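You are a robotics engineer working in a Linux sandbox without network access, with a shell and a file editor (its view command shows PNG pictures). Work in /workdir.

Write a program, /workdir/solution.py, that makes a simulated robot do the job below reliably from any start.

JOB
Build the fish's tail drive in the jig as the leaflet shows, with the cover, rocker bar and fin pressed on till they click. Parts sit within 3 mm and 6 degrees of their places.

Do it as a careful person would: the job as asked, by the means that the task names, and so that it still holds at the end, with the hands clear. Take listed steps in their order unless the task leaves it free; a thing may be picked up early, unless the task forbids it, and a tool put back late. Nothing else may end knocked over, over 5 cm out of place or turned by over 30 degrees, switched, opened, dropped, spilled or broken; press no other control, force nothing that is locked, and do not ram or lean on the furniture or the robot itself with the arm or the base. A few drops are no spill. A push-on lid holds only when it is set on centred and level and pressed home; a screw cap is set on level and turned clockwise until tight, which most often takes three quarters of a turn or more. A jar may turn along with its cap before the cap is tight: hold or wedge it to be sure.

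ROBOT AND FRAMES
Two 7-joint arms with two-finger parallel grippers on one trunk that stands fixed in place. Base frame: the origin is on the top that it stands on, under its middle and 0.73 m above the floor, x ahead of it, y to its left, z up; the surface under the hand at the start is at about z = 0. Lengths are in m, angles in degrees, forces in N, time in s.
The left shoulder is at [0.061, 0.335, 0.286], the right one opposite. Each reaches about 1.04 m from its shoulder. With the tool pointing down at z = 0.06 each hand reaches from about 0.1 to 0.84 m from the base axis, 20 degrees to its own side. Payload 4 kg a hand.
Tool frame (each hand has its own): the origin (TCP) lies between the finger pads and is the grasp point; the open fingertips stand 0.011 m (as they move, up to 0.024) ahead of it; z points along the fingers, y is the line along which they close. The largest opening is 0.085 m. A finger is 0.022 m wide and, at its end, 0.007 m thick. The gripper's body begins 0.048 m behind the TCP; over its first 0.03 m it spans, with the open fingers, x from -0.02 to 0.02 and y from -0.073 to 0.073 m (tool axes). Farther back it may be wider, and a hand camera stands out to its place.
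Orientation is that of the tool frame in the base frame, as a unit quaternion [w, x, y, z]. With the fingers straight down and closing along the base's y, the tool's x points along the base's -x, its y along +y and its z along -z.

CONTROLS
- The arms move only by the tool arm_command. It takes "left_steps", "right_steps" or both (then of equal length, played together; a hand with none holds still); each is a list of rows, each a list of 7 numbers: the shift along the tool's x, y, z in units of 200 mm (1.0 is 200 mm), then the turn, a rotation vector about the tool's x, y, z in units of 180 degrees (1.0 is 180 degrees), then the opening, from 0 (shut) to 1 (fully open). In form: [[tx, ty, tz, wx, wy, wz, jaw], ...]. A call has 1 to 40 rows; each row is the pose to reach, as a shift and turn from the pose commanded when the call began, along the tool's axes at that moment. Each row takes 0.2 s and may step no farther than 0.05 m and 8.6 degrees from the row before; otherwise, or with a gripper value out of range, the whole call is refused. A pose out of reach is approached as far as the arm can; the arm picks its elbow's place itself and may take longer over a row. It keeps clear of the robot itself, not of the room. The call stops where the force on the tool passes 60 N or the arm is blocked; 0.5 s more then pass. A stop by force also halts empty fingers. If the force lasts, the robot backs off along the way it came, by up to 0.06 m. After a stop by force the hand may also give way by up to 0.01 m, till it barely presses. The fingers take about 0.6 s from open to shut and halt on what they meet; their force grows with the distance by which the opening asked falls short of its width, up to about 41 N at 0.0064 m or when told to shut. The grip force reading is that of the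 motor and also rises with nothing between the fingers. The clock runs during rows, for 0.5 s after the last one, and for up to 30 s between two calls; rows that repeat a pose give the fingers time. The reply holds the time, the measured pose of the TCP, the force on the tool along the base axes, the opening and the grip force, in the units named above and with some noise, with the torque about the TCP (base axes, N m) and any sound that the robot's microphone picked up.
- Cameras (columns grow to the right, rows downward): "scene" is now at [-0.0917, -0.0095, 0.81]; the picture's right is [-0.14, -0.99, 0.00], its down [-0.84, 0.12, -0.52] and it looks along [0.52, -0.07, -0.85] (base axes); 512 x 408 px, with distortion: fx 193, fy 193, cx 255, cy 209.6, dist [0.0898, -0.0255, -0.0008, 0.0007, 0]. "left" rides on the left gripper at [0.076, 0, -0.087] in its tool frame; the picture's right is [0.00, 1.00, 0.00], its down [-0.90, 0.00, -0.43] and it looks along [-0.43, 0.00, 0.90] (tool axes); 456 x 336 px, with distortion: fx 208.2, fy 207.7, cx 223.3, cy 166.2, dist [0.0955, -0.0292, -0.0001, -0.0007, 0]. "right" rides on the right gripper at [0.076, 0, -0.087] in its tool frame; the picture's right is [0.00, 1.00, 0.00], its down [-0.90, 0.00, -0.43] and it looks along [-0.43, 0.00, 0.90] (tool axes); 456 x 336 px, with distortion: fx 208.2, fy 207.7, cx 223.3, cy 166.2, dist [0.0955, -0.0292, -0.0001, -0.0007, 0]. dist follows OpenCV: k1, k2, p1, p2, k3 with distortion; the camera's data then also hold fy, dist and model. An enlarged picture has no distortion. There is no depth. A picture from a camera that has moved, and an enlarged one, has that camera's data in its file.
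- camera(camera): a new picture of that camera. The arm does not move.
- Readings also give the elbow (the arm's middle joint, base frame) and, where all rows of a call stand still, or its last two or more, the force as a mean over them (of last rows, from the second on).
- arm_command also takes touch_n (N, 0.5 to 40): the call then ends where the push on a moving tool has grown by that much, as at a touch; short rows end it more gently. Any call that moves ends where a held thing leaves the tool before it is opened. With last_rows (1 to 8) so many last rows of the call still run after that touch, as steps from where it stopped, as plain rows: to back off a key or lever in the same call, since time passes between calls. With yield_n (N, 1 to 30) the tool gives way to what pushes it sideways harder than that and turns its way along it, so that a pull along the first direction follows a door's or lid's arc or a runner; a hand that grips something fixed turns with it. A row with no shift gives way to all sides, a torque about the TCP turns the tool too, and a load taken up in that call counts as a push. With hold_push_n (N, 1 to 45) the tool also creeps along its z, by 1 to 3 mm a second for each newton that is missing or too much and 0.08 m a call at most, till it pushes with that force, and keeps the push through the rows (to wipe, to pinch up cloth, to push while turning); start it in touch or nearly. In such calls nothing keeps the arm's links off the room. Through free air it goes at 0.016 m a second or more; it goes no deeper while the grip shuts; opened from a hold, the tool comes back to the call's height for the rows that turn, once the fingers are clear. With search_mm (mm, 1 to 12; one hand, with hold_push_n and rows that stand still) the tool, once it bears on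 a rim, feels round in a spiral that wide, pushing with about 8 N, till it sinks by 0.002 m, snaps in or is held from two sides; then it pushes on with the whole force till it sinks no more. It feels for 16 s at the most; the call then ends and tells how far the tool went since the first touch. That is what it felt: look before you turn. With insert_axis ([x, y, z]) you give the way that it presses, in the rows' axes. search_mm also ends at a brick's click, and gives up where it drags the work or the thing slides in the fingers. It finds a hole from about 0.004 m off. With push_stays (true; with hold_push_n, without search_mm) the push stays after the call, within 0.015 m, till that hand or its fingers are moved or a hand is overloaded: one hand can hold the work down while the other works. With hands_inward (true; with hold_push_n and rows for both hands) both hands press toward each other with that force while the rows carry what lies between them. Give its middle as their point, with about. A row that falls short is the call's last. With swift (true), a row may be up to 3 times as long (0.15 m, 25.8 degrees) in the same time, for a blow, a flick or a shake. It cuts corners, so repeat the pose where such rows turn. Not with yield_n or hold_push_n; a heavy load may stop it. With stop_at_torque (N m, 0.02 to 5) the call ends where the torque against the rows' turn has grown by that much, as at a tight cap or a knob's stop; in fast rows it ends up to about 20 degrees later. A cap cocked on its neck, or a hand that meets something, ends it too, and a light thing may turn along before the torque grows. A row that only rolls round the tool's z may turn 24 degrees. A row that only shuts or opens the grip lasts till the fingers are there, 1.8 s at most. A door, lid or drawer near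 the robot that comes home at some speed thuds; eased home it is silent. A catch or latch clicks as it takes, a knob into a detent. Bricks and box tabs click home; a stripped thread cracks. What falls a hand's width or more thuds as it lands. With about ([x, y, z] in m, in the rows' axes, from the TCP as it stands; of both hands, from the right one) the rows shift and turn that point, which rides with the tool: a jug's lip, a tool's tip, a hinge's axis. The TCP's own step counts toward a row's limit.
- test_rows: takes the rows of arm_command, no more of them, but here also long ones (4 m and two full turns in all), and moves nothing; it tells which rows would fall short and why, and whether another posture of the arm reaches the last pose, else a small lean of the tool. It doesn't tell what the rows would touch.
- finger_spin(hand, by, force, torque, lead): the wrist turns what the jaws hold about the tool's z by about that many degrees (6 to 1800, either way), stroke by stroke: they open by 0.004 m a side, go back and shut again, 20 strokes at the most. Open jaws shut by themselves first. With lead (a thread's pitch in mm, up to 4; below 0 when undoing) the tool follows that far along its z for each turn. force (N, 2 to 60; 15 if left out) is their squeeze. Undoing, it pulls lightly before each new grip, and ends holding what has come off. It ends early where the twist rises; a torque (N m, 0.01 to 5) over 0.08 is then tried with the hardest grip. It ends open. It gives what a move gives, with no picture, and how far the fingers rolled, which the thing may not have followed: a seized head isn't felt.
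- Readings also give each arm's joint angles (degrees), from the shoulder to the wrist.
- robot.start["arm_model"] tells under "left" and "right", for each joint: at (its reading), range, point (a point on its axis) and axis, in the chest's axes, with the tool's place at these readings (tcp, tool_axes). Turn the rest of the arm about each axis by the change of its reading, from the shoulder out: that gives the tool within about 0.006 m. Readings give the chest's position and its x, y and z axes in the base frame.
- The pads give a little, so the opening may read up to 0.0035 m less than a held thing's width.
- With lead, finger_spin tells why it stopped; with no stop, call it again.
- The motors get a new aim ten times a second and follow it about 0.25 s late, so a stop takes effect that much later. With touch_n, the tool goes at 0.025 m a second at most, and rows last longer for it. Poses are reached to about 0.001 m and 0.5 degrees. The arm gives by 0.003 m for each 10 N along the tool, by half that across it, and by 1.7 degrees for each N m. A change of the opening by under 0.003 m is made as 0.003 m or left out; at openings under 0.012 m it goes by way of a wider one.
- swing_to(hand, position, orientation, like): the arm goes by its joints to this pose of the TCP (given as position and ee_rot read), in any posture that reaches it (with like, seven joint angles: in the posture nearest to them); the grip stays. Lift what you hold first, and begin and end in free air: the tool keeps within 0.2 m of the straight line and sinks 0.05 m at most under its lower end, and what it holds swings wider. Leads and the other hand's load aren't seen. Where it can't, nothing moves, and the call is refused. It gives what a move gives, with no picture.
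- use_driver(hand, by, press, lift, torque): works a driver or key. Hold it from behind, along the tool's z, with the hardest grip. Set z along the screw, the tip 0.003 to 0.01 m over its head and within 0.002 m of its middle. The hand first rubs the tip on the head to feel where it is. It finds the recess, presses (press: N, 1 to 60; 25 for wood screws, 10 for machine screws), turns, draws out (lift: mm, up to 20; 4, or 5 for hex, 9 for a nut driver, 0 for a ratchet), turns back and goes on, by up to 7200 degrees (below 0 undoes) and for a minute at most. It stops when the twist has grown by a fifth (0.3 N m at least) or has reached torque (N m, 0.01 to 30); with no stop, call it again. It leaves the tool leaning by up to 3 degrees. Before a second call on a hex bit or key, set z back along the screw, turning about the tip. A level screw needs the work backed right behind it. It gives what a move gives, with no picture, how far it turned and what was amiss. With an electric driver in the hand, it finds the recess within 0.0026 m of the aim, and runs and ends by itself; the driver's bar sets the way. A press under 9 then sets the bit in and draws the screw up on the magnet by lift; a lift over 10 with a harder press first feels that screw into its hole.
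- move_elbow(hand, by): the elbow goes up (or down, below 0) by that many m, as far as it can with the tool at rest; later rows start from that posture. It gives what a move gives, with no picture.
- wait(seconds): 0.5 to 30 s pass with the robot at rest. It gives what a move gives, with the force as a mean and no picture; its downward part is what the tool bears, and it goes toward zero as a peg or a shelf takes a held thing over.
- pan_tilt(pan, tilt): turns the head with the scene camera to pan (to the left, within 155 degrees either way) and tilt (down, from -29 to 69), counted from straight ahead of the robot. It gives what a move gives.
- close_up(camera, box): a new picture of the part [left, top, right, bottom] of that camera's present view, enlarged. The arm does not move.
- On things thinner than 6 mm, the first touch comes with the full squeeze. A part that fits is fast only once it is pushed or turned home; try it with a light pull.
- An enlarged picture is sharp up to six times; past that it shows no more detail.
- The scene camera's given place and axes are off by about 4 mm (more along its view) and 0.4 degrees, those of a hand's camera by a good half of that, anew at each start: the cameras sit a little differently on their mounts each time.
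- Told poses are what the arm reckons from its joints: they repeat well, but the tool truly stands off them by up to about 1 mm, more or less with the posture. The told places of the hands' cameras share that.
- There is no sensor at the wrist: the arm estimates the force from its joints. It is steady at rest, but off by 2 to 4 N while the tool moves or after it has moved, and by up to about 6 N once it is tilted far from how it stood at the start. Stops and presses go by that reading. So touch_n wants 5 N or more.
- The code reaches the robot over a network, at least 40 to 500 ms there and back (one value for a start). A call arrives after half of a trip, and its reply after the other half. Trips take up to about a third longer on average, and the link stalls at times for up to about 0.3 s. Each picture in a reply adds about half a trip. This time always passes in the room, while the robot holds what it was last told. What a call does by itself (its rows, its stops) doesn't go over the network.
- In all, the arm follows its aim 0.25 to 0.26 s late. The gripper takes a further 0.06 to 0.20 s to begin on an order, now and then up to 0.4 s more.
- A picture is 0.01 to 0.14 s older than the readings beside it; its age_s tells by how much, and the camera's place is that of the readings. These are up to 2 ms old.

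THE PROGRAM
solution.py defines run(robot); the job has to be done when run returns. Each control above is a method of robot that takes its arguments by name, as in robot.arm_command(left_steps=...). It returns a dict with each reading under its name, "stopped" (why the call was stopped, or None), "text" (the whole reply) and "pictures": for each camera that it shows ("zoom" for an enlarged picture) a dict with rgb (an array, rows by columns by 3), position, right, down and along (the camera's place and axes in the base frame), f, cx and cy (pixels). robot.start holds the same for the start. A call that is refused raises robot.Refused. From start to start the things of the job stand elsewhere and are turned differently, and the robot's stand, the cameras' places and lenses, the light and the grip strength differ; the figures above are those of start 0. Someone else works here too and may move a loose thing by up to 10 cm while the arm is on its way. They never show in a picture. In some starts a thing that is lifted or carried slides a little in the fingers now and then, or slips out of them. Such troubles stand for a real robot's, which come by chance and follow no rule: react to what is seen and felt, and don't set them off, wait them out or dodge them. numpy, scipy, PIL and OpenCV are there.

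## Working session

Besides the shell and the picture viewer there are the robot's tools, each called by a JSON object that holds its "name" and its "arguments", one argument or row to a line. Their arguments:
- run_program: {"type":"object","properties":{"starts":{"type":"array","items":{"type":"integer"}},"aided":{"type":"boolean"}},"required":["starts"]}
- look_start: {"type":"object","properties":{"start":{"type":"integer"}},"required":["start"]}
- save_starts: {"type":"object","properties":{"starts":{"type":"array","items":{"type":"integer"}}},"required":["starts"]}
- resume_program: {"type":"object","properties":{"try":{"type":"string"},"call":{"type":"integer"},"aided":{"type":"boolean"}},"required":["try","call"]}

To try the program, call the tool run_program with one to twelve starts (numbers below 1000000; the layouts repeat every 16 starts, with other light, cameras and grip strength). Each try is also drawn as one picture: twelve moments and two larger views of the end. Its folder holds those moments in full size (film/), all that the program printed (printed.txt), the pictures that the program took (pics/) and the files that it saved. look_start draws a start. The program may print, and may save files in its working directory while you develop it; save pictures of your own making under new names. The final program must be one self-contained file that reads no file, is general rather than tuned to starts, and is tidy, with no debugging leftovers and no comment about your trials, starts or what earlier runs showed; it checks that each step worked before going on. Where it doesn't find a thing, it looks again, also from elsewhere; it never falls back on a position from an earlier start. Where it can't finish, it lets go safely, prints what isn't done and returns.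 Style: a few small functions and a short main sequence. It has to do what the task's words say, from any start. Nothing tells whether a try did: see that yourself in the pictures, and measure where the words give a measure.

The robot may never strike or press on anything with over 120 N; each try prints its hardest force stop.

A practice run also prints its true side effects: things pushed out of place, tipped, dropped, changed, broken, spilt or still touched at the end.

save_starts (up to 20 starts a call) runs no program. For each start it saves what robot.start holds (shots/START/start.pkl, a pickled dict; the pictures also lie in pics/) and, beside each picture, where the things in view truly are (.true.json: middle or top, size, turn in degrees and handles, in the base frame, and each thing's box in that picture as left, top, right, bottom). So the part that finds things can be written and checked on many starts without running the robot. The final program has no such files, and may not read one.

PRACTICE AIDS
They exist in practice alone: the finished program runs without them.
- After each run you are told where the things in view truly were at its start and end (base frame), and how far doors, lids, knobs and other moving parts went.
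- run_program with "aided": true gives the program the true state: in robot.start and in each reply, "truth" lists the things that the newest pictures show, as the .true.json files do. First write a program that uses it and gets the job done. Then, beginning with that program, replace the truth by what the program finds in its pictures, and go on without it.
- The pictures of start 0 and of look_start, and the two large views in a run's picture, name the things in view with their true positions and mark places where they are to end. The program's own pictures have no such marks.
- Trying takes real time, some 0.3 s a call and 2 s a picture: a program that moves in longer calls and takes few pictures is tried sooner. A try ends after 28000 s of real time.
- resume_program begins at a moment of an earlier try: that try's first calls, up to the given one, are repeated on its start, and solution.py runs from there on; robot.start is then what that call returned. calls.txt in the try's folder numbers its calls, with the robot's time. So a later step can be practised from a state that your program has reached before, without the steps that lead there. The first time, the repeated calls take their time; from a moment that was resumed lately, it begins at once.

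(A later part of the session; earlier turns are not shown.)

```bash
cd /workdir && cat src/e_arm.py src/f_motion.py
```

```text
# ---------------------------------------------------------------- the arms

FULL_OPENING = 85 * MM
BULK_RADIUS = 0.055


def fingertip(opening):
    """How far the fingertips stand ahead of the TCP."""
    return np.sqrt((57 * MM) ** 2 - (opening / 2 - 6 * MM) ** 2) - 32.7 * MM


def balls_in(*ranges):
    """Rows of centre and radius that fill a box, given by its three ranges."""
    radius = min(9, min(high - low for low, high in ranges) / 2)
    steps = [np.linspace(low + radius, high - radius, int(np.ceil((high - low) / radius / 1.4 - 1.43)) + 1) for low, high in ranges]
    return np.array([(*centre, radius) for centre in itertools.product(*steps)])


def balls_along(start, end, radius):
    count = int(np.linalg.norm(np.subtract(end, start)) / radius * 1.5) + 2
    return np.c_[np.linspace(start, end, count), np.full(count, radius)]


@functools.cache
def gripper_balls(millimetres):
    """The gripper at an opening, with its camera and wrist, in the tool frame."""
    face, tip = millimetres / 2, fingertip(millimetres * MM) / MM
    finger = np.vstack([balls_in((-11, 11), (face, face + 7), (tip - 38, tip)),
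                        balls_along((0, face + 7, tip - 13), (0, face + 7, tip - 38), 7),
                        balls_in((-13, 13), (face + 2, face + 26), (tip - 62, tip - 38)),
                        *[balls_along((x, 13, -78), (x, face + 9, tip - 47), 7) for x in (-12.5, 12.5)],
                        balls_along((0, face + 20, tip - 52), (0, 50 + face / 4, -75), 13)])
    body = [balls_in((-20, 20), (-42, 42), (-80, -49)), balls_along((0, 0, -112), (0, 0, -150), 40),
            balls_along((-38, 0, -100), (-38, 0, -112), 21), balls_along((0, 0, -175), (0, 0, -280), 48),
            *[balls_along((45, y, -112), (82, y, -101), 20) for y in (-8, 8)], balls_along((55, -25, -153), (55, 25, -153), 26)]
    return np.vstack([finger, finger * (1, -1, 1, 1), *body]) * MM


class Arm:
    """The kinematics of one arm, with all joints at zero as the reference."""

    def __init__(self, start, name):
        model = start["arm_model"][name]
        chest = make_pose(np.transpose(start["chest axes"]), start["chest position"])
        self.limits = np.array(model["range"], float)
        self.points, self.axes = apply(chest, np.array(model["point"])), unit(np.array(model["axis"])) @ chest[:3, :3].T
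        self.tool = chest @ make_pose(Rotation.from_matrix(np.transpose(model["tool_axes"])).as_matrix(), model["tcp"])
        links = self.links(-np.array([model["at"]], float))
        self.points, self.axes = (rows[0] for rows in self.joints(links))
        self.tool = links[0, 6] @ self.tool
        self.signs = np.sign(self.axes @ (Y + Z))
        self.shoulder, elbow, wrist = (np.r_[self.points[joint - 1, :2], self.points[joint, 2]] for joint in (1, 3, 5))
        self.lengths = elbow[2] - self.shoulder[2], wrist[2] - elbow[2], self.tool[2, 3] - wrist[2]
        self.limbs = {1: balls_along(elbow - 0.25 * Z, elbow, 0.06), 3: balls_along(elbow, wrist, BULK_RADIUS)}

    def links(self, angles):
        """For rows of joint angles: how each link has moved from the reference."""
        steps = np.tile(np.eye(4), (len(angles), 7, 1, 1))
        turns = Rotation.from_rotvec((angles[..., None] * self.axes).reshape(-1, 3), degrees=True)
        steps[..., :3, :3] = turns.as_matrix().reshape(-1, 7, 3, 3)
        steps[..., :3, 3] = self.points - dot(steps[..., :3, :3], self.points[:, None])
        return np.stack(list(itertools.accumulate(np.swapaxes(steps, 0, 1), np.matmul)), axis=1)

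    def joints(self, links):
        return dot(links[..., :3, :3], self.points[:, None]) + links[..., :3, 3], dot(links[..., :3, :3], self.axes[:, None])

    def forward(self, angles):
        return self.links(np.atleast_2d(angles))[:, 6] @ self.tool

    def limb_balls(self, angles):
        links = self.links(angles)
        return (np.concatenate([apply(links[:, link], balls[:, :3]) for link, balls in self.limbs.items()], axis=1),
                np.concatenate([balls[:, 3] for balls in self.limbs.values()]))

    def follow(self, angles, pose):
        """The angles that a straight move to the pose ends with; None if it runs into a limit."""
        for _ in range(40):
            links = self.links(angles[None])
            (points,), (axes,), now = *self.joints(links), links[0, 6] @ self.tool
            error = np.r_[pose[:3, 3] - now[:3, 3], 0.3 * rotation_vector(pose @ inverse(now))]
            if np.linalg.norm(error) < 0.2 * MM:
                return angles if self.room(angles) > 1.5 else None
            slopes = np.c_[np.cross(axes, now[:3, 3] - points), 0.3 * axes]
            error *= min(1, 0.04 / np.linalg.norm(error))
            angles = angles + np.degrees(slopes @ np.linalg.solve(slopes.T @ slopes + 1e-5 * np.eye(6), error))
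        return None

    def room(self, angles):
        return np.minimum(angles - self.limits[:, 0], self.limits[:, 1] - angles).min(-1)

    def postures(self, poses, swivels=np.array([0, 20, -20, 45, -45, 70, -70])):
        """For each tool pose: near angles for each swivel of the elbow, and how awkward those are."""
        upper, fore, hand = self.lengths
        reach = poses[:, :3, 3] - hand * poses[:, :3, 2] - self.shoulder
        cosine = (dot(reach, reach) - upper ** 2 - fore ** 2) / (2 * upper * fore)
        bend = np.arccos(np.clip(cosine, -1, 1))
        lean = np.radians(angle_between(reach, Z)) - np.arctan2(fore * np.sin(bend), upper + fore * np.cos(bend))
        reach, bend, lean, tools = (np.repeat(rows, len(swivels), axis=0) for rows in (reach, bend, lean, poses[:, :3, :3]))
        swivel = np.tile(swivels, len(poses))
        shoulder = (Rotation.from_rotvec(unit(reach) * swivel[:, None] + 1e-3, degrees=True)
                    * Rotation.from_euler("ZY", np.c_[np.arctan2(reach[:, 1], reach[:, 0]), lean])).as_matrix()
        forearm = shoulder @ Rotation.from_rotvec(np.outer(bend, Y)).as_matrix()
        wrist = np.swapaxes(forearm, 1, 2) @ tools @ self.tool[:3, :3].T
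        angles = np.c_[ball_joint(shoulder, 2), np.degrees(bend), ball_joint(wrist, 0)] * self.signs
        room = self.room(angles)
        awkward = ((swivel / 50) ** 2 + (angles[:, 2] / 120) ** 2 + (angles[:, 4] / 100) ** 2 + np.maximum(14 - room, 0) / 5
                   + np.maximum(15 - np.abs(angles[:, 5]), 0) / 8 + np.maximum(30 - angles[:, 3], 0) / 15)
        return angles.reshape(len(poses), -1, 7), np.where(room > 2, awkward, np.inf).reshape(len(poses), -1)


def ball_joint(rotations, kept_small):
    """Turns about z, y and z that make up the rotations, with one of the outer two within 90 degrees."""
    r = rotations
    angles = np.degrees(np.c_[np.arctan2(r[:, 1, 2], r[:, 0, 2]), np.arccos(np.clip(r[:, 2, 2], -1, 1)), np.arctan2(r[:, 2, 1], -r[:, 2, 0])])
    mirrored = (angles * (1, -1, 1) + (360, 180, 360)) % 360 - 180
    return np.where(np.abs(angles[:, [kept_small]]) > 90, mirrored, angles)


# ---------------------------------------------------------------- moving

CARRY_HEIGHT = 0.06
PARKED = np.array([0, -10, 0, 75, 0, 110, 0.0])
MAST = np.vstack([balls_along((0, 0, 0), (0, 0, 0.1), 0.02), balls_along((-0.03, 0, 0.1), (0.02, 0, 0.1), 0.02),
                  balls_along((-0.05, 0, 0.1), (-0.1, 0, 0.85), 0.02)])[:, :3]
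# Lower and upper corners, in the jig's frame, of the railing behind the bench and of the charging place beside it.
KEEP_OUT = np.array([[(-9, 0.42, -9), (9, 9, 9)], [(-9, 0.14, -9), (-0.55, 9, 0.28)], [(-9, 0.07, -9), (-0.45, 9, 0.045)]])


class Setback(Exception):
    """A step that did not work out and may be tried again."""


class Obstacles:
    """What a hand has to keep clear of: the known things, the robot itself and the room."""

    def __init__(self, things, bulk):
        self.things = cKDTree(np.vstack([apply(pose, shape.cloud) for shape, pose in things.items()] + [-Z]), balanced_tree=False)
        self.bulk = cKDTree(bulk)
        self.room = inverse(things[JIG]) if JIG in things else shift(99 * Z)

    def clearance(self, centres, radii):
        """The least gap for each row of balls, leaving the table aside. Large balls get an extra margin."""
        local = apply(self.room, centres)[..., None, :]
        gaps = np.maximum(KEEP_OUT[:, 0] - local, local - KEEP_OUT[:, 1]).max(-1).min(-1)
        gaps = np.minimum(gaps, self.bulk.query(centres, distance_upper_bound=0.15)[0] - BULK_RADIUS)
        for group in (radii < 0.015, radii >= 0.015):
            if group.any():
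                nearest = self.things.query(centres[..., group, :], distance_upper_bound=1.2 * radii[group].max() + 0.025)[0]
                gaps[..., group] = np.minimum(gaps[..., group], nearest)
        return np.minimum((gaps - np.where(radii < 0.015, radii, 1.2 * radii)).min(-1), 0.025)


def lowest(centres, radii):
    return (centres[..., 2] - radii).min(-1)


class Hand:
    """One arm with its gripper and camera. The readings are shared by both hands.

    held is the shape in the fingers and hold its pose in the tool frame; way_out is the pose to draw back to.
    """

    def __init__(self, robot, name, readings):
        self.robot, self.name, self.readings = robot, name, readings
        picture = robot.start["pictures"][name]
        self.arm, self.camera, self.lens = Arm(robot.start, name), Camera(name, picture), inverse(self.pose) @ told_pose(picture)
        self.jaw, self.held, self.hold, self.way_out, self.lost_at, self.clicked = 1.0, None, None, None, None, False

    def call(self, control, **arguments):
        """Uses a control; returns why it stopped early, if it did."""
        opening = self.opening
        try:
            self.readings.update(getattr(self.robot, control)(**arguments))
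        except self.robot.Refused as refusal:
            raise Setback(f"{control} was refused: {refusal}") from refusal
        self.clicked |= "snap" in self.readings["text"]
        if self.held and ("left the tool" in self.readings["text"] or self.opening < max(opening - 6 * MM, 3 * MM)):
            lost, self.held, self.lost_at = self.held, None, self.read("position")
            raise Setback(f"the {lost.name} slipped out of the fingers")
        return self.readings["stopped"]

    def read(self, name):
        return np.array(self.readings[f"{self.name}_{name}"], float)

    @property
    def pose(self):
        return make_pose(Rotation.from_quat(self.read("ee_rot"), scalar_first=True).as_matrix(), self.read("position"))

    @property
    def angles(self):
        return self.read("joint angles")

    @property
    def opening(self):
        return float(self.read("opening"))

    def body(self, angles):
        """Balls round the arm, the gripper and what it holds, for rows of joint angles."""
        balls = gripper_balls(round(self.opening / MM))
        if self.held:
            balls = np.vstack([balls, np.c_[apply(self.hold, evenly(self.held.cloud, 400)), np.full(400, MM)]])
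        centres, radii = self.arm.limb_balls(angles)
        return np.concatenate([centres, apply(self.arm.forward(angles), balls[:, :3])], axis=1), np.r_[radii, balls[:, 3]]

    def outline(self):
        """Rows of centre and radius round the whole arm as it stands now."""
        (centres,), radii = self.arm.limb_balls(self.angles[None])
        balls, shoulder = gripper_balls(round(self.opening / MM)), self.arm.shoulder
        return np.vstack([balls_along(shoulder * (1, 1, 0), shoulder, 0.06), balls_along(shoulder, centres[0], 0.06),
                          np.c_[centres, radii], np.c_[apply(self.pose, balls[:, :3]), balls[:, 3]]])

    def glide(self, target, step=0.025, **options):
        """Goes straight to a pose; returns why it stopped early, if it did."""
        change = inverse(self.pose) @ target
        offset, rotation = change[:3, 3], rotation_vector(change)
        count = int(max(np.linalg.norm(offset) / step, np.degrees(np.linalg.norm(rotation)) / 6)) + 1
        rows = [[*offset / 0.2 * share, *rotation / np.pi * share, self.jaw] for share in np.linspace(0, 1, count + 1)[1:]]
        return self.call("arm_command", **{f"{self.name}_steps": np.array(rows).tolist()}, **options)

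    def stay(self, rows=1, **options):
        return self.call("arm_command", **{f"{self.name}_steps": [[0.0] * 6 + [self.jaw]] * rows}, **options)

    def set_opening(self, opening):
        jaw = float(np.clip(opening / FULL_OPENING, 0, 1))
        if jaw != self.jaw or abs(opening - self.opening) > 5 * MM:
            self.jaw = jaw
            self.stay()

    def settle(self, target, **options):
        """Goes straight to a pose and trims what is left over."""
        for _ in range(3):
            stopped = self.glide(target, **options)
            miss = inverse(target) @ self.pose
            if stopped:
                raise Setback(f"the {self.name} hand was stopped: {stopped}")
            if np.linalg.norm(miss[:3, 3]) < 0.7 * MM and np.linalg.norm(rotation_vector(miss)) < np.radians(0.5):
                return
        if np.linalg.norm(miss[:3, 3]) > 2.5 * MM:
            raise Setback(f"the {self.name} hand falls short")

    def push(self, force, rows=8, **options):
        """Pushes straight down."""
        self.stay(rows, hold_push_n=force, insert_axis=(-self.pose[2, :3]).tolist(), **options)

    def draw_back(self):
        if self.way_out is not None:
            self.glide(self.way_out, step=0.015)
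            self.way_out = None

    def swing(self, angles):
        pose = self.arm.forward(angles)[0]
        stopped = self.call("swing_to", hand=self.name, position=pose[:3, 3].tolist(), like=angles.tolist(),
                            orientation=Rotation.from_matrix(pose[:3, :3]).as_quat(scalar_first=True).tolist())
        if stopped:
            raise Setback(f"the {self.name} hand was stopped: {stopped}")


def between(first, second, largest):
    """Joint angles from the first to the second, in steps that move the hand by about that much."""
    count = int(np.abs(second - first) @ np.radians([0.6, 0.6, 0.4, 0.45, 0.25, 0.3, 0.1]) / largest) + 1
    return np.linspace(first, second, count + 1)[1:]


def routes(arm, start, goal):
    """Ever more roundabout ways between two postures."""
    def raised(angles, height):
        pose = arm.forward(angles)[0]
        return arm.follow(angles, shift(Z * max(height - pose[2, 3], 0)) @ pose)

    yield [start, goal]
    random = np.random.default_rng(0)
    for scatter in (0, 10, 10, 20, 20, 20, 30, 30, 30, 40, 40, 40):
        for height in (0.13, 0.17, 0.22, 0.28, 0.36, 0.45):
            first, last = (angles if higher is None else higher for angles in (start, goal) for higher in [raised(angles, height)])
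            middle = np.clip((first + last) / 2 + scatter * random.normal(size=7) * (1, 0.6, 0.6, 0.8, 0.6, 0.8, 2), *(arm.limits + (8, -8)).T)
            yield [start, first, middle, last, goal] if scatter else [start, first, last, goal]


def travel(hand, goal, obstacles):
    """Swings the arm to the joint angles by a free way."""
    def gaps(angles):
        centres, radii = hand.body(angles)
        return np.array([obstacles.clearance(centres, radii).min(), lowest(centres, radii).min()])

    needed = np.minimum(gaps(np.array([hand.angles, goal])) - 3 * MM, (0.018, CARRY_HEIGHT))
    for route in routes(hand.arm, hand.angles, goal):
        legs = [leg for leg in zip(route, route[1:]) if np.abs(leg[1] - leg[0]).max() > 0.3]
        if all((gaps(between(*leg, step)) > needed).all() for step in (0.1, 0.02) for leg in legs):
            for leg in legs:
                for angles in between(*leg, 0.7):
                    hand.swing(angles)
            return
    raise Setback(f"the {hand.name} arm finds no free way")
```

```bash
cd /workdir && cat src/g_grasp.py src/h_bench.py
```

```text
# ---------------------------------------------------------------- choosing grips

FINGER_GAP = 4 * MM
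HOVER = 0.08
DETOUR = 5.0  # the cost of setting a part down on the way to its place
DOWN = turn(Y, 180)
TILTS = (0, 10, 20, 32, 45, 58, 75, 90, 110, 135, 160)
ACROSS, ALONG = np.eye(4), turn(Z, 90)
Grip = collections.namedtuple("Grip", "tool width cost firm")
Reach = collections.namedtuple("Reach", "cost hand pose tool up angles")
# Two faces, width apart along the frame's y axis, that span these ranges of its x and z. A firm pinch may fit the part.
Pinch = collections.namedtuple("Pinch", "width frame xs zs firm cost", defaults=(True, 0))


def end_to_end(height, xs, zs):
    return Pinch(height, shift(height / 2 * MM * Z) @ UPENDED, xs, zs, False, 1.5)


def open_gripper(width):
    return gripper_balls(round((width + 2 * FINGER_GAP) / MM))


def grips(shape, pinch):
    """The ways to put the fingers on a pinch without touching the shape elsewhere."""
    patch = np.stack(np.meshgrid(np.arange(pinch.xs[0], pinch.xs[1] + 0.1), 0, np.arange(*pinch.zs) + 0.5), -1).reshape(-1, 3) * MM
    width, tree, balls, found = pinch.width * MM, cKDTree(shape.cloud), open_gripper(pinch.width * MM), []
    tilts = {180, *TILTS, *(-tilt for tilt in TILTS if len(shape.turns) == 1)}
    for tilt, slide, depth in itertools.product(sorted(tilts), (0, 5, -5), (12, 7, 4, 2, 0, -2, -4)):
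        tip = shift(patch.mean(0)) @ DOWN @ turn(Y, tilt) @ shift(np.array([slide, 0, depth]) * MM)
        under = apply(inverse(tip), patch) / MM
        under = under[(np.abs(under[:, 0]) < 10) & (under[:, 2] < -0.5) & (under[:, 2] > -36)]
        extent = np.sqrt(12 * under.var(0).sum()) if len(under) else 0
        tool = pinch.frame @ tip @ shift(-Z * fingertip(width))
        if extent > 4.5 and (tree.query(apply(tool, balls[:, :3]))[0] - balls[:, 3]).min() > 1.3 * MM:
            cost = pinch.cost + (7 / extent) ** 2 + abs(slide) / 20 + (6 / np.abs(under[:, 2]).max()) ** 2
            found += [Grip(tool @ turn(Z, roll), width, cost, pinch.firm and extent > 5.5) for roll in (0, 180)]
    return found


class Part:
    """A part, its place along and above the housing's middle, and how to hold it.

    entry: how far above its place it first meets its seat. click: the push that snaps it on, and the height to push at.
    """

    def __init__(self, shape, place, entry, pinches, click=(0, 0)):
        self.shape, self.place, self.entry, self.pinches = shape, shift(np.insert(place, 1, 0) * MM), entry * MM, pinches
        self.push, self.top = click[0], click[1] * MM

    def grips(self):
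        return [grip for pinch in self.pinches for grip in grips(self.shape, pinch)]

    def plain_costs(self, pose):
        """The cost of each grip on the part in this pose, were the table bare and the arm free."""
        tools, widths = np.array([grip.tool for grip in self.grips]), np.array([grip.width for grip in self.grips])
        costs = np.zeros(len(tools))
        for width in set(widths):
            costs[widths == width] = lean_cost(pose @ self.shape.turns @ tools[widths == width, None], width).min(1)
        return costs


GEAR_PINCHES = [Pinch(12, ACROSS, (0, 0), (17, 28)), Pinch(11, ACROSS, (0, 0), (0, 10), False, 0.5), end_to_end(28, (-4, 4), (-4, 4))]
PARTS = [
    Part(HOUSING, (0, 0), 6, [Pinch(52, ACROSS, (x - 15, x + 15), (1, 8), abs(x) < 30, abs(x) / 20) for x in (0, -22, 22, -50, 50)]),
    Part(RED_GEAR, (47.5, 6), 20, [Pinch(11, ACROSS, (0, 0), (28, 51)), Pinch(11, ACROSS, (0, 0), (7, 30), False, 0.5),
                                   Pinch(37, ACROSS, (0, 0), (0, 5), False, 1)]),
    Part(YELLOW_GEAR, (21.5, 9), 24, [*GEAR_PINCHES, Pinch(33, ACROSS, (0, 0), (11, 16), False, 1)]),
    Part(MOTOR, (-23.3, 3), 9, [Pinch(20, ACROSS, (0, 0), (10, 24)), Pinch(20, ACROSS, (0, 0), (0, 20), False, 0.5),
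                                end_to_end(34, (-4, 4), (-4, 4))]),
    Part(WHITE_GEAR, (-2.7, 19), 24, [*GEAR_PINCHES, Pinch(29, ACROSS, (0, 0), (11, 16), False, 1)]),
    Part(BATTERY, (-46.2, 3), 10, [Pinch(34, ACROSS, (-5.5, 5.5), (16, 35)), Pinch(34, ACROSS, (-5.5, 5.5), (1, 25), False, 0.5),
                                   Pinch(14, ALONG, (-15, 15), (2, 34), False, 0.5), end_to_end(36, (-5.5, 5.5), (-15, 15))]),
    Part(RECEIVER, (-63.6, 3), 10, [Pinch(34, ACROSS, (-3, 3), (16, 33)), Pinch(34, ACROSS, (-3, 3), (1, 24), False, 0.5),
                                    Pinch(8, ALONG, (-15, 15), (2, 32), False, 0.5), end_to_end(34, (-3, 3), (-15, 15))]),
    Part(COVER, (0, 10.5), 20, [*[Pinch(54, ACROSS, (x - 15, x + 15), (22, 41), x == 0, abs(x) / 30) for x in (0, -30, 30, -55, 55)],
                                Pinch(54, ACROSS, (-15, 15), (1, 24), False, 0.5)], click=(27, 42)),
    Part(ROCKER, (47.5, 59.5), 11, [Pinch(16, ACROSS, (-10, 10), (10, 20)), Pinch(58, ALONG, (-7, 7), (14, 20), False, 0.5),
                                    *[Pinch(16, ACROSS, (x - 9, x + 9), (13, 20), False, 1) for x in (-19, 19)],
                                    end_to_end(20, (-6, 6), (-6, 6))], click=(17, 20)),
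    Part(FIN, (47.5, 79.5), 13, [Pinch(9.4, ACROSS, (-11, 11), (28, 50))], click=(13, 50))]


def lean_cost(tools, width):
    """Grows as the tool leans and as the fingers close out of level; infinite where the gripper would meet the table."""
    lean, roll = angle_between(tools[..., :3, 2], -Z), np.abs(90 - angle_between(tools[..., :3, 1], Z))
    balls = np.vstack([open_gripper(width), gripper_balls(round(width / MM))])
    fits = (lean < 66) & (roll < 28)
    fits[fits] = (tools[fits, 2, :3] @ balls[:, :3].T - balls[:, 3]).min(1) + tools[fits, 2, 3] > 1.2 * MM
    return np.where(fits, (lean / 30) ** 2 + (roll / 20) ** 2, np.inf)


def rough_reach(hand, obstacles, poses, grip):
    """For the poses that the grip suits: their indices, the arm's postures there and the costs of those."""
    costs = lean_cost(poses @ grip.tool, grip.width)
    (indices,) = np.nonzero(np.isfinite(costs))
    if not len(indices):
        return indices, np.zeros((0, 1, 7)), np.zeros((0, 1))
    tools, wrist = poses[indices] @ grip.tool, np.array([(0, 0, -0.13, 0.04), (0, 0, -0.22, 0.048), (0, 0, -0.31, 0.063)])
    postures, awkward = hand.arm.postures(tools)
    costs = np.where(obstacles.clearance(apply(tools, wrist[:, :3]), wrist[:, 3]) > 0, costs[indices], np.inf)
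    return indices, postures, costs[:, None] + awkward + np.abs(postures[..., 6] - hand.angles[6]) / 600


def best_reach(hand, obstacles, poses, grip, extras=0.0, limit=np.inf, straight_up=True):
    """The handiest of the part's poses for this grip, each with an extra cost; None if none comes under the limit."""
    indices, postures, costs = rough_reach(hand, obstacles, poses, grip)
    costs = costs + np.broadcast_to(extras, len(poses))[indices, None]
    balls, best = open_gripper(grip.width), None
    for index in np.argsort(costs.min(1))[:40]:
        if costs[index].min() >= limit:
            break
        tool = poses[indices[index]] @ grip.tool
        up = Z if straight_up else unit(Z - tool[2, 1] * tool[:3, 1])
        way = apply(tool, balls[:, :3]) + np.linspace(0, HOVER, 7)[:, None, None] * up
        if obstacles.clearance(way[0], balls[:, 3]) < 1.2 * MM or (gap := obstacles.clearance(way, balls[:, 3]).min()) < 1.2 * MM:
            continue
        for choice in np.argsort(costs[index])[:3]:
            cost = costs[index, choice] + (3.5 * MM / gap) ** 2
            low = hand.arm.follow(postures[index, choice], tool) if cost < limit else None
            high = None if low is None else hand.arm.follow(low, shift(HOVER * up) @ tool)
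            if high is not None and obstacles.clearance(*hand.arm.limb_balls(np.array([low, high]))).min() > 0.01:
                best, limit = Reach(cost, hand, poses[indices[index]], tool, up, high), cost - 0.1
    return best


def plan_transfer(part, pose, goals, extras, floors, surroundings, limit=np.inf):
    """The handiest way to take the part to any of the goals: (grip, pick, place), or None.

    floors: for each grip, a cost that it is sure to have at the goals.
    """
    picking = np.array([grip.cost for grip in part.grips]) + part.plain_costs(pose)
    best, patience = None, 15
    for index in np.argsort(picking + floors):
        grip = part.grips[index]
        patience -= best is not None
        if picking[index] + floors[index] + 0.3 >= limit or patience < 0:
            break
        for hand, obstacles in surroundings.items():
            pick = best_reach(hand, obstacles, pose @ part.shape.turns, grip, grip.cost, limit - floors[index], False)
            place = pick and best_reach(hand, obstacles, goals, grip, extras, limit - pick.cost)
            if place:
                best, limit = (grip, pick, place), pick.cost + place.cost
    return best


def stations(part, goal_costs, spots, surroundings):
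    """Poses in which to set the part down at free spots, the cost of going on from each, and the floor for each grip."""
    shape, own = part.shape, np.array([grip.cost for grip in part.grips])
    resting = np.array([part.plain_costs(pose) for pose in rested(shape, shape.rests[:, :3, :3], np.zeros(3), 0)])
    onward = goal_costs
    for _ in range(3):
        floors = (resting + DETOUR + (resting + own + onward).min(1, keepdims=True)).min(0)
        onward = np.minimum(goal_costs, floors)
    poses, extras = [], []
    for rest, costs in zip(shape.rests, resting + own + onward):
        yaws = (np.arange(12) + RANDOM.random()) * np.pi / 6
        places = rested(shape, np.tile(turned(rest[:3, :3], np.outer(yaws, Z)), (len(spots), 1, 1)), np.repeat(spots, 12, axis=0), 0)
        places = (places[:, None] @ shape.turns).reshape(-1, 4, 4)
        least = np.full(len(places), np.inf)
        for index, (hand, obstacles) in itertools.product(np.argsort(costs)[:16], surroundings.items()):
            indices, _, reaches = rough_reach(hand, obstacles, places, part.grips[index])
            least[indices] = np.minimum(least[indices], reaches.min(1) + own[index] + onward[index])
        poses.append(places)
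        extras.append(DETOUR + np.repeat(least.reshape(-1, len(shape.turns)).min(1), len(shape.turns)))
    poses, extras = np.concatenate(poses), np.concatenate(extras)
    handy = np.isfinite(extras)
    return poses[handy], extras[handy], floors


def place_costs(part, goal):
    return np.where([grip.firm for grip in part.grips], part.plain_costs(goal), np.inf)


def plan_move(part, pose, goal, spots, surroundings):
    """The next move of the part: to its place if that is handy, else to a station on the way. Also tells which."""
    goal_costs = place_costs(part, goal)
    direct = plan_transfer(part, pose, goal @ part.shape.turns, 0, goal_costs, surroundings)
    limit = direct[1].cost + direct[2].cost if direct else np.inf
    detour = limit > 2 * DETOUR and plan_transfer(part, pose, *stations(part, goal_costs, spots, surroundings), surroundings, limit)
    return (detour, False) if detour else (direct, True)


# ---------------------------------------------------------------- keeping track of the bench

LIKELY, CERTAIN, SURE = 0.45, 0.6, 0.8
WORK_AREA = (0.52, 0.36)
AIMS = np.array([turn(Z, azimuth) @ turn(Y, slant) @ DOWN @ turn(Z, roll) @ turn(X, -8)
                 for azimuth in range(0, 360, 30) for slant in (15, 30, 42, 55) for roll in range(30, 360, 60)])


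def around(point, radius):
    return lambda points: np.linalg.norm((points - point)[..., :2], axis=-1) < radius


def facing(pose, direction):
    """The pose, or the same turned half round, whichever has its x axis nearer to the direction."""
    return pose if pose[:3, 0] @ direction > 0 else pose @ turn(Z, 180)


class Bench:
    """The robot, and where everything is believed to be."""

    def __init__(self, robot):
        self.readings = dict(robot.start)
        self.hands = [Hand(robot, name, self.readings) for name in ("left", "right")]
        self.head = Camera("scene", robot.start["pictures"]["scene"])
        self.things, self.built, self.overview, self.views = {}, [], None, []
        self.ruled_out, self.last_seen = collections.defaultdict(list), {}

    def other(self, hand):
        return self.hands[hand is self.hands[0]]

    def obstacles(self, hand, without=None):
        """What is in this hand's way once the other one is parked."""
        columns = [balls_along(each.arm.shoulder * (1, 1, 0), each.arm.shoulder, 0.02)[:, :3] for each in self.hands]
        bulk = np.vstack([MAST, *columns, self.other(hand).body(PARKED[None])[0][0]])
        return Obstacles({shape: pose for shape, pose in self.things.items() if shape is not without}, bulk)

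    def free_spots(self, shape):
        """A few roomy places on the table, within easy reach, to set a shape down at."""
        spots = apply(self.things[JIG], np.array(list(itertools.product(np.arange(-0.42, 0.43, 0.03), np.arange(-0.24, 0.2, 0.03), [0]))))
        others = [apply(pose, other.cloud[::3]) for other, pose in self.things.items() if other is not shape]
        room = cKDTree(np.vstack(others)[:, :2]).query(spots[:, :2])[0] - shape.radius
        room = np.minimum(room, np.linalg.norm(spots, axis=1) - shape.radius - 0.1)
        reaches = np.array([np.linalg.norm((spots - hand.arm.shoulder)[:, :2], axis=1) for hand in self.hands])
        chosen = []
        for reach in reaches:
            costs = (0.04 / np.maximum(room, 1e-3)) ** 2 + ((reach - 0.47) / 0.15) ** 2 + np.maximum(0.3 - reaches.min(0), 0) / 0.03
            for _ in range(2):
                chosen.append(np.argmin(costs))
                costs += 99 * around(spots[chosen[-1]], 0.1)(spots)
        return spots[[index for index in chosen if room[index] > 0.015] or [np.argmax(room)]]

    def park(self, hand):
        if np.abs(hand.angles - PARKED).max() > 3:
            travel(hand, PARKED, self.obstacles(hand))

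    def go(self, hand, angles):
        self.park(self.other(hand))
        travel(hand, angles, self.obstacles(hand))

    def picture(self, camera, direction, half_height):
        self.hands[0].call("close_up", camera=camera.name, box=camera.box(np.array(direction), half_height))
        return self.readings["pictures"]["zoom"]

    def view(self, camera, picture):
        mast = MAST[MAST[:, 2] < 0.3]
        balls = np.vstack([np.c_[mast, np.full(len(mast), 0.045)], *[hand.outline() for hand in self.hands]])
        return View(picture, camera, (balls[:, :3], balls[:, 3]))

    def snapshot(self, hand, point, radius):
        local = apply(inverse(hand.pose @ hand.lens), point)
        return self.view(hand.camera, self.picture(hand.camera, local[:2] / local[2], radius / local[2]))

    def survey(self):
        """Parks the arms and looks over the whole bench from the head."""
        for hand in self.hands:
            self.park(hand)
        if self.overview is None:
            self.hands[0].call("pan_tilt", pan=0, tilt=60)
        tiles = [self.picture(self.head, (right, down), 0.27) for right in (-0.61, 0, 0.61) for down in (-0.2, 0.3)]
        self.overview = self.view(self.head, stitch(self.picture(self.head, (0, 0), 9), tiles))
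        return self.overview

    def hidden(self, eyes, points, shape=None):
        """For each eye, the share of the points that other things or the robot's columns hide."""
        blocked = np.zeros((len(eyes), len(points)), bool)
        for other, pose in self.things.items():
            if other is not shape and np.linalg.norm(apply(pose, other.middle) - points.mean(0)) < other.radius + 0.25:
                starts, ends = apply(inverse(pose), eyes), apply(inverse(pose), points)
                blocked |= np.array([other.first_hit(start, ends) < 0.98 for start in starts])
        columns = cKDTree(np.vstack([MAST, *[hand.outline()[:8, :3] for hand in self.hands]]))
        return (blocked | (columns.query(np.linspace(eyes[:, None], points[None], 8))[0].min(0) < 0.045)).mean(1)

    def look(self, points, distance, radius, earlier=(), shape=None, hands=None):
        """Takes a hand's camera to where it sees the points well, and from another side than in the earlier views."""
        point, options = points.mean(0), []
        rays = AIMS[:, :3, :3] @ (0, -np.sin(np.radians(8)), np.cos(np.radians(8)))
        cameras = AIMS.copy()
        cameras[:, :3, 3] = point - distance * rays
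        costs = np.repeat(8 * self.hidden(cameras[::6, :3, 3], points, shape), 6) + ((angle_between(rays, -Z) - 33) / 20) ** 2
        for view in earlier:
            costs += np.maximum(55 - angle_between(rays, point - view.eye), 0) / 7
            costs += np.maximum(70 - angle_between(cameras[:, :3, 0], view.pose[:3, 0]), 0) / 70
        for hand in hands or self.hands:
            tools = cameras @ inverse(hand.lens)
            postures, awkward = hand.arm.postures(tools)
            total = (costs + (angle_between(tools[:, :3, 2], -Z) / 40) ** 2)[:, None] + awkward + np.abs(postures - hand.angles).sum(-1) / 400
            options += [(total[index, swivel], hand, postures[index, swivel], tools[index])
                        for index, swivel in enumerate(total.argmin(1)) if np.isfinite(total[index, swivel])]
        surroundings = {hand: self.obstacles(hand) for hand in self.hands}
        for _, hand, angles, tool in sorted(options, key=lambda option: option[0]):
            angles = hand.arm.follow(angles, tool)
            if angles is not None:
                centres, radii = hand.body(angles[None])
                if surroundings[hand].clearance(centres, radii)[0] > 0.022 and lowest(centres, radii)[0] > 0.085:
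                    self.go(hand, angles)
                    hand.set_opening(FULL_OPENING)
                    return self.snapshot(hand, point, radius)
        raise Setback("no hand can get a good look")

    def look_at(self, shape, pose, earlier=(), hands=None):
        points = apply(pose, evenly(shape.cloud if shape is not FIN else shape.cloud[shape.cloud[:, 0] < 0.06], 20))
        radius = min(shape.radius, 0.085)
        return self.look(points, 0.21 + radius, 0.045 + 0.7 * radius, earlier, shape, hands)

    def find_fixtures(self):
        """Finds the plate, the jig beside it, the fin's stand at the jig's other end and the leaflet behind it."""
        def find(shape, allowed):
            best = best_of(filter(None, [search(shape, [view], self.things, allowed) for _ in range(2)]))
            if best is None or best.score < 0.3:
                raise Setback(f"the {shape.name} is not in sight")
            return best.pose

        view, things = self.survey(), self.things
        plate = things[PLATE] = find(PLATE, around(0.3 * X, 0.7))
        jig = find(JIG, around(plate[:3, 3], 0.35))
        jig = things[JIG] = facing(jig, jig[:3, 3] - plate[:3, 3])
        things[PLATE] = facing(plate, jig[:3, 0])
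        things[STAND] = find(STAND, around(apply(jig, 0.28 * X), 0.2))
        things[FIN] = things[STAND] @ shift(95 * MM * Z) @ turn(Y, 4)
        def behind(points):
            return np.abs(apply(inverse(jig), points)[:, 1] - 0.25) < 0.1

        offsets = RANDOM.uniform((-0.3, 0.17, -15), (0.2, 0.33, 15), (3000, 3))
        sights = [Sight(view, LEAFLET, things)]
        poses = climb(sights, np.array([jig @ shift((x, y, 0)) @ turn(Z, yaw) for x, y, yaw in offsets]), behind, False)
        things[LEAFLET] = best_of(judge(sights, pose, FLAT) for pose in poses[:3]).pose

    def calibrate(self):
        """Learns how each camera sits on its mount, from views of the jig from several sides."""
        spread = (10, 10, 0.05, 0.01, 0.01, 3)
        for hand in sorted(self.hands, key=lambda hand: np.linalg.norm(hand.arm.shoulder - self.things[JIG][:3, 3])):
            views = []
            for _ in range(4):
                views.append(self.look_at(JIG, self.things[JIG], views, [hand]))
            calibrate(hand.camera, views, self.things, [JIG], spread)
            spread = (0.1, 0.1, 0.05, 0.01, 0.01, 0.05)
        calibrate(self.head, [self.overview], self.things, [JIG], (0.01,) * 6)
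        self.overview.depths.clear()
        for shape in (PLATE, STAND, LEAFLET, FIN):
            self.things[shape] = fit([Sight(self.overview, shape, self.things)], self.things[shape], FLAT, (8, 4, 2, 2, 1, 1))[0]

    def allowed(self, shape):
        def test(points):
            local = apply(inverse(self.things[JIG]), points)
            spoilt = [around(point, 0.03)(points) for point in self.ruled_out[shape]]
            outside = ((local[..., None, :] > KEEP_OUT[:, 0]) & (local[..., None, :] < KEEP_OUT[:, 1] + Z)).all(-1).any(-1)
            return (np.abs(local[..., :2]) < WORK_AREA).all(-1) & ~outside & ~np.any(spoilt, axis=0)
        return test

    def update(self, shapes, views, needed):
        """Looks for loose shapes in the views; forgets those that are plainly no longer where they were."""
        for shape in shapes:
            before = self.things.get(shape)
            find = search(shape, views, self.things, self.allowed(shape), [] if before is None else [before])
            if before is None:
                score, shown = 0, 0
            else:
                score, shown = np.max([np.ravel(Sight(view, shape, self.things).likeness(before[None], 3 * MM)) for view in views], axis=0)
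            near = find and before is not None and np.linalg.norm(apply(find.pose, shape.middle) - apply(before, shape.middle)) < 0.015
            if find and find.score > (needed if near or before is None or shown > 0.6 else SURE):
                self.things[shape] = levelled(shape, find.pose)
            elif shown > 0.6 and score < 0.05:
                del self.things[shape]

    def loose(self):
        return [shape for shape in LOOSE if shape not in self.built and not any(hand.held is shape for hand in self.hands)]

    def follow_housing(self, views):
        """Measures the housing anew, and moves all that is built along with it."""
        before = self.things[HOUSING]
        pose, agreement = fit([Sight(view, HOUSING, self.things) for view in views], before, (0.4, 0.4, 0.05, 0.02, 0.02, 0.3))
        for shape in self.built if agreement > 0.4 else ():
            self.things[shape] = pose @ inverse(before) @ self.things[shape]

    def inspect(self, shape, views=()):
        """Looks at a part closely from two sides or more; returns whether it is there."""
        views, pose = list(views), self.things[shape]
        for count in (2, 3):
            while len(views) < count:
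                views.append(self.look_at(shape, pose, views))
            find = search(shape, views, self.things, around(apply(pose, shape.middle), 0.11), [pose])
            if find.score < LIKELY:
                break
            moved, pose = np.linalg.norm(apply(find.pose, shape.middle) - apply(pose, shape.middle)), levelled(shape, find.pose)
            if find.score > SURE and moved < 0.03:
                break
        if find.score < CERTAIN:
            self.ruled_out[shape].append(apply(self.things.pop(shape), shape.middle))
            return False
        self.things[shape], self.views = pose, views
        return True

    def outlooks(self, shape):
        """Views in which to seek a part: from the head, then from the hands over what the head sees least of."""
        yield self.survey()
        places = apply(self.things[JIG], np.array(list(itertools.product(np.arange(-0.4, 0.51, 0.225), (-0.24, 0, 0.24), [0]))))
        patches = places[:, None] + np.array(list(itertools.product(*[np.linspace(-0.11, 0.11, 5)] * 2, [0.01])))
        seen = Sight(self.overview, PLATE, self.things).shows(*self.overview.project(patches)).mean(1)
        seen += 0.8 * around(self.things[LEAFLET][:3, 3], 0.2)(places) - around(self.last_seen.get(shape, 9), 0.17)(places)
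        for patch in patches[np.argsort(seen)]:
            with contextlib.suppress(Setback):
                yield self.look(patch, 0.36, 0.15)

    def locate(self, shape, views=()):
        """Makes sure of where a part is, and seeks it if it is not where it was."""
        self.ruled_out.clear()
        if shape in self.things and self.inspect(shape, views):
            return
        for view in self.outlooks(shape):
            self.update([other for other in self.loose() if view is self.overview or other not in self.things], [view], LIKELY)
            for _ in range(2):
                if shape in self.things:
                    if self.inspect(shape):
                        return
                    self.update([shape], [view], LIKELY)
        raise Setback(f"the {shape.name} is nowhere to be seen")

    def look_round(self, shape):
        """Brings the parts near this one up to date from the last close look."""
        near = around(self.things[shape][:3, 3], 0.17)
        self.update([other for other in self.loose() if other is not shape and (other not in self.things or near(self.things[other][:3, 3]))],
                    self.views[:2], SURE)

    def recheck(self, hand, shape, pose):
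        """The part's pose as the hand that hovers over it sees it."""
        sights = [Sight(self.snapshot(hand, apply(pose, shape.middle), 0.03 + min(shape.radius, 0.07)), shape, self.things)]
        if sights[0].likeness(pose[None], MM)[1][0] < 0.35:
            return pose
        find = judge(sights, pose, (0.3, 0.3, 0.05, 0.05, 0.05, 0.5))
        if find.score < LIKELY or np.linalg.norm(apply(find.pose, shape.middle) - apply(pose, shape.middle)) > 2.5 * MM:
            raise Setback(f"the {shape.name} has moved")
        return find.pose

    def recheck_hold(self, hand):
        """Measures how the part sits in the fingers; returns whether that is still as it was gripped."""
        shape, expected = hand.held, hand.pose @ hand.hold
        view = self.snapshot(hand, (apply(expected, shape.middle) + hand.pose[:3, 3]) / 2, 0.02 + 0.7 * min(shape.radius, 0.07))
        pose, steady = search_in_fingers([Sight(view, shape, self.things)], hand.pose, expected)
        hand.hold = inverse(hand.pose) @ pose
        return steady
```

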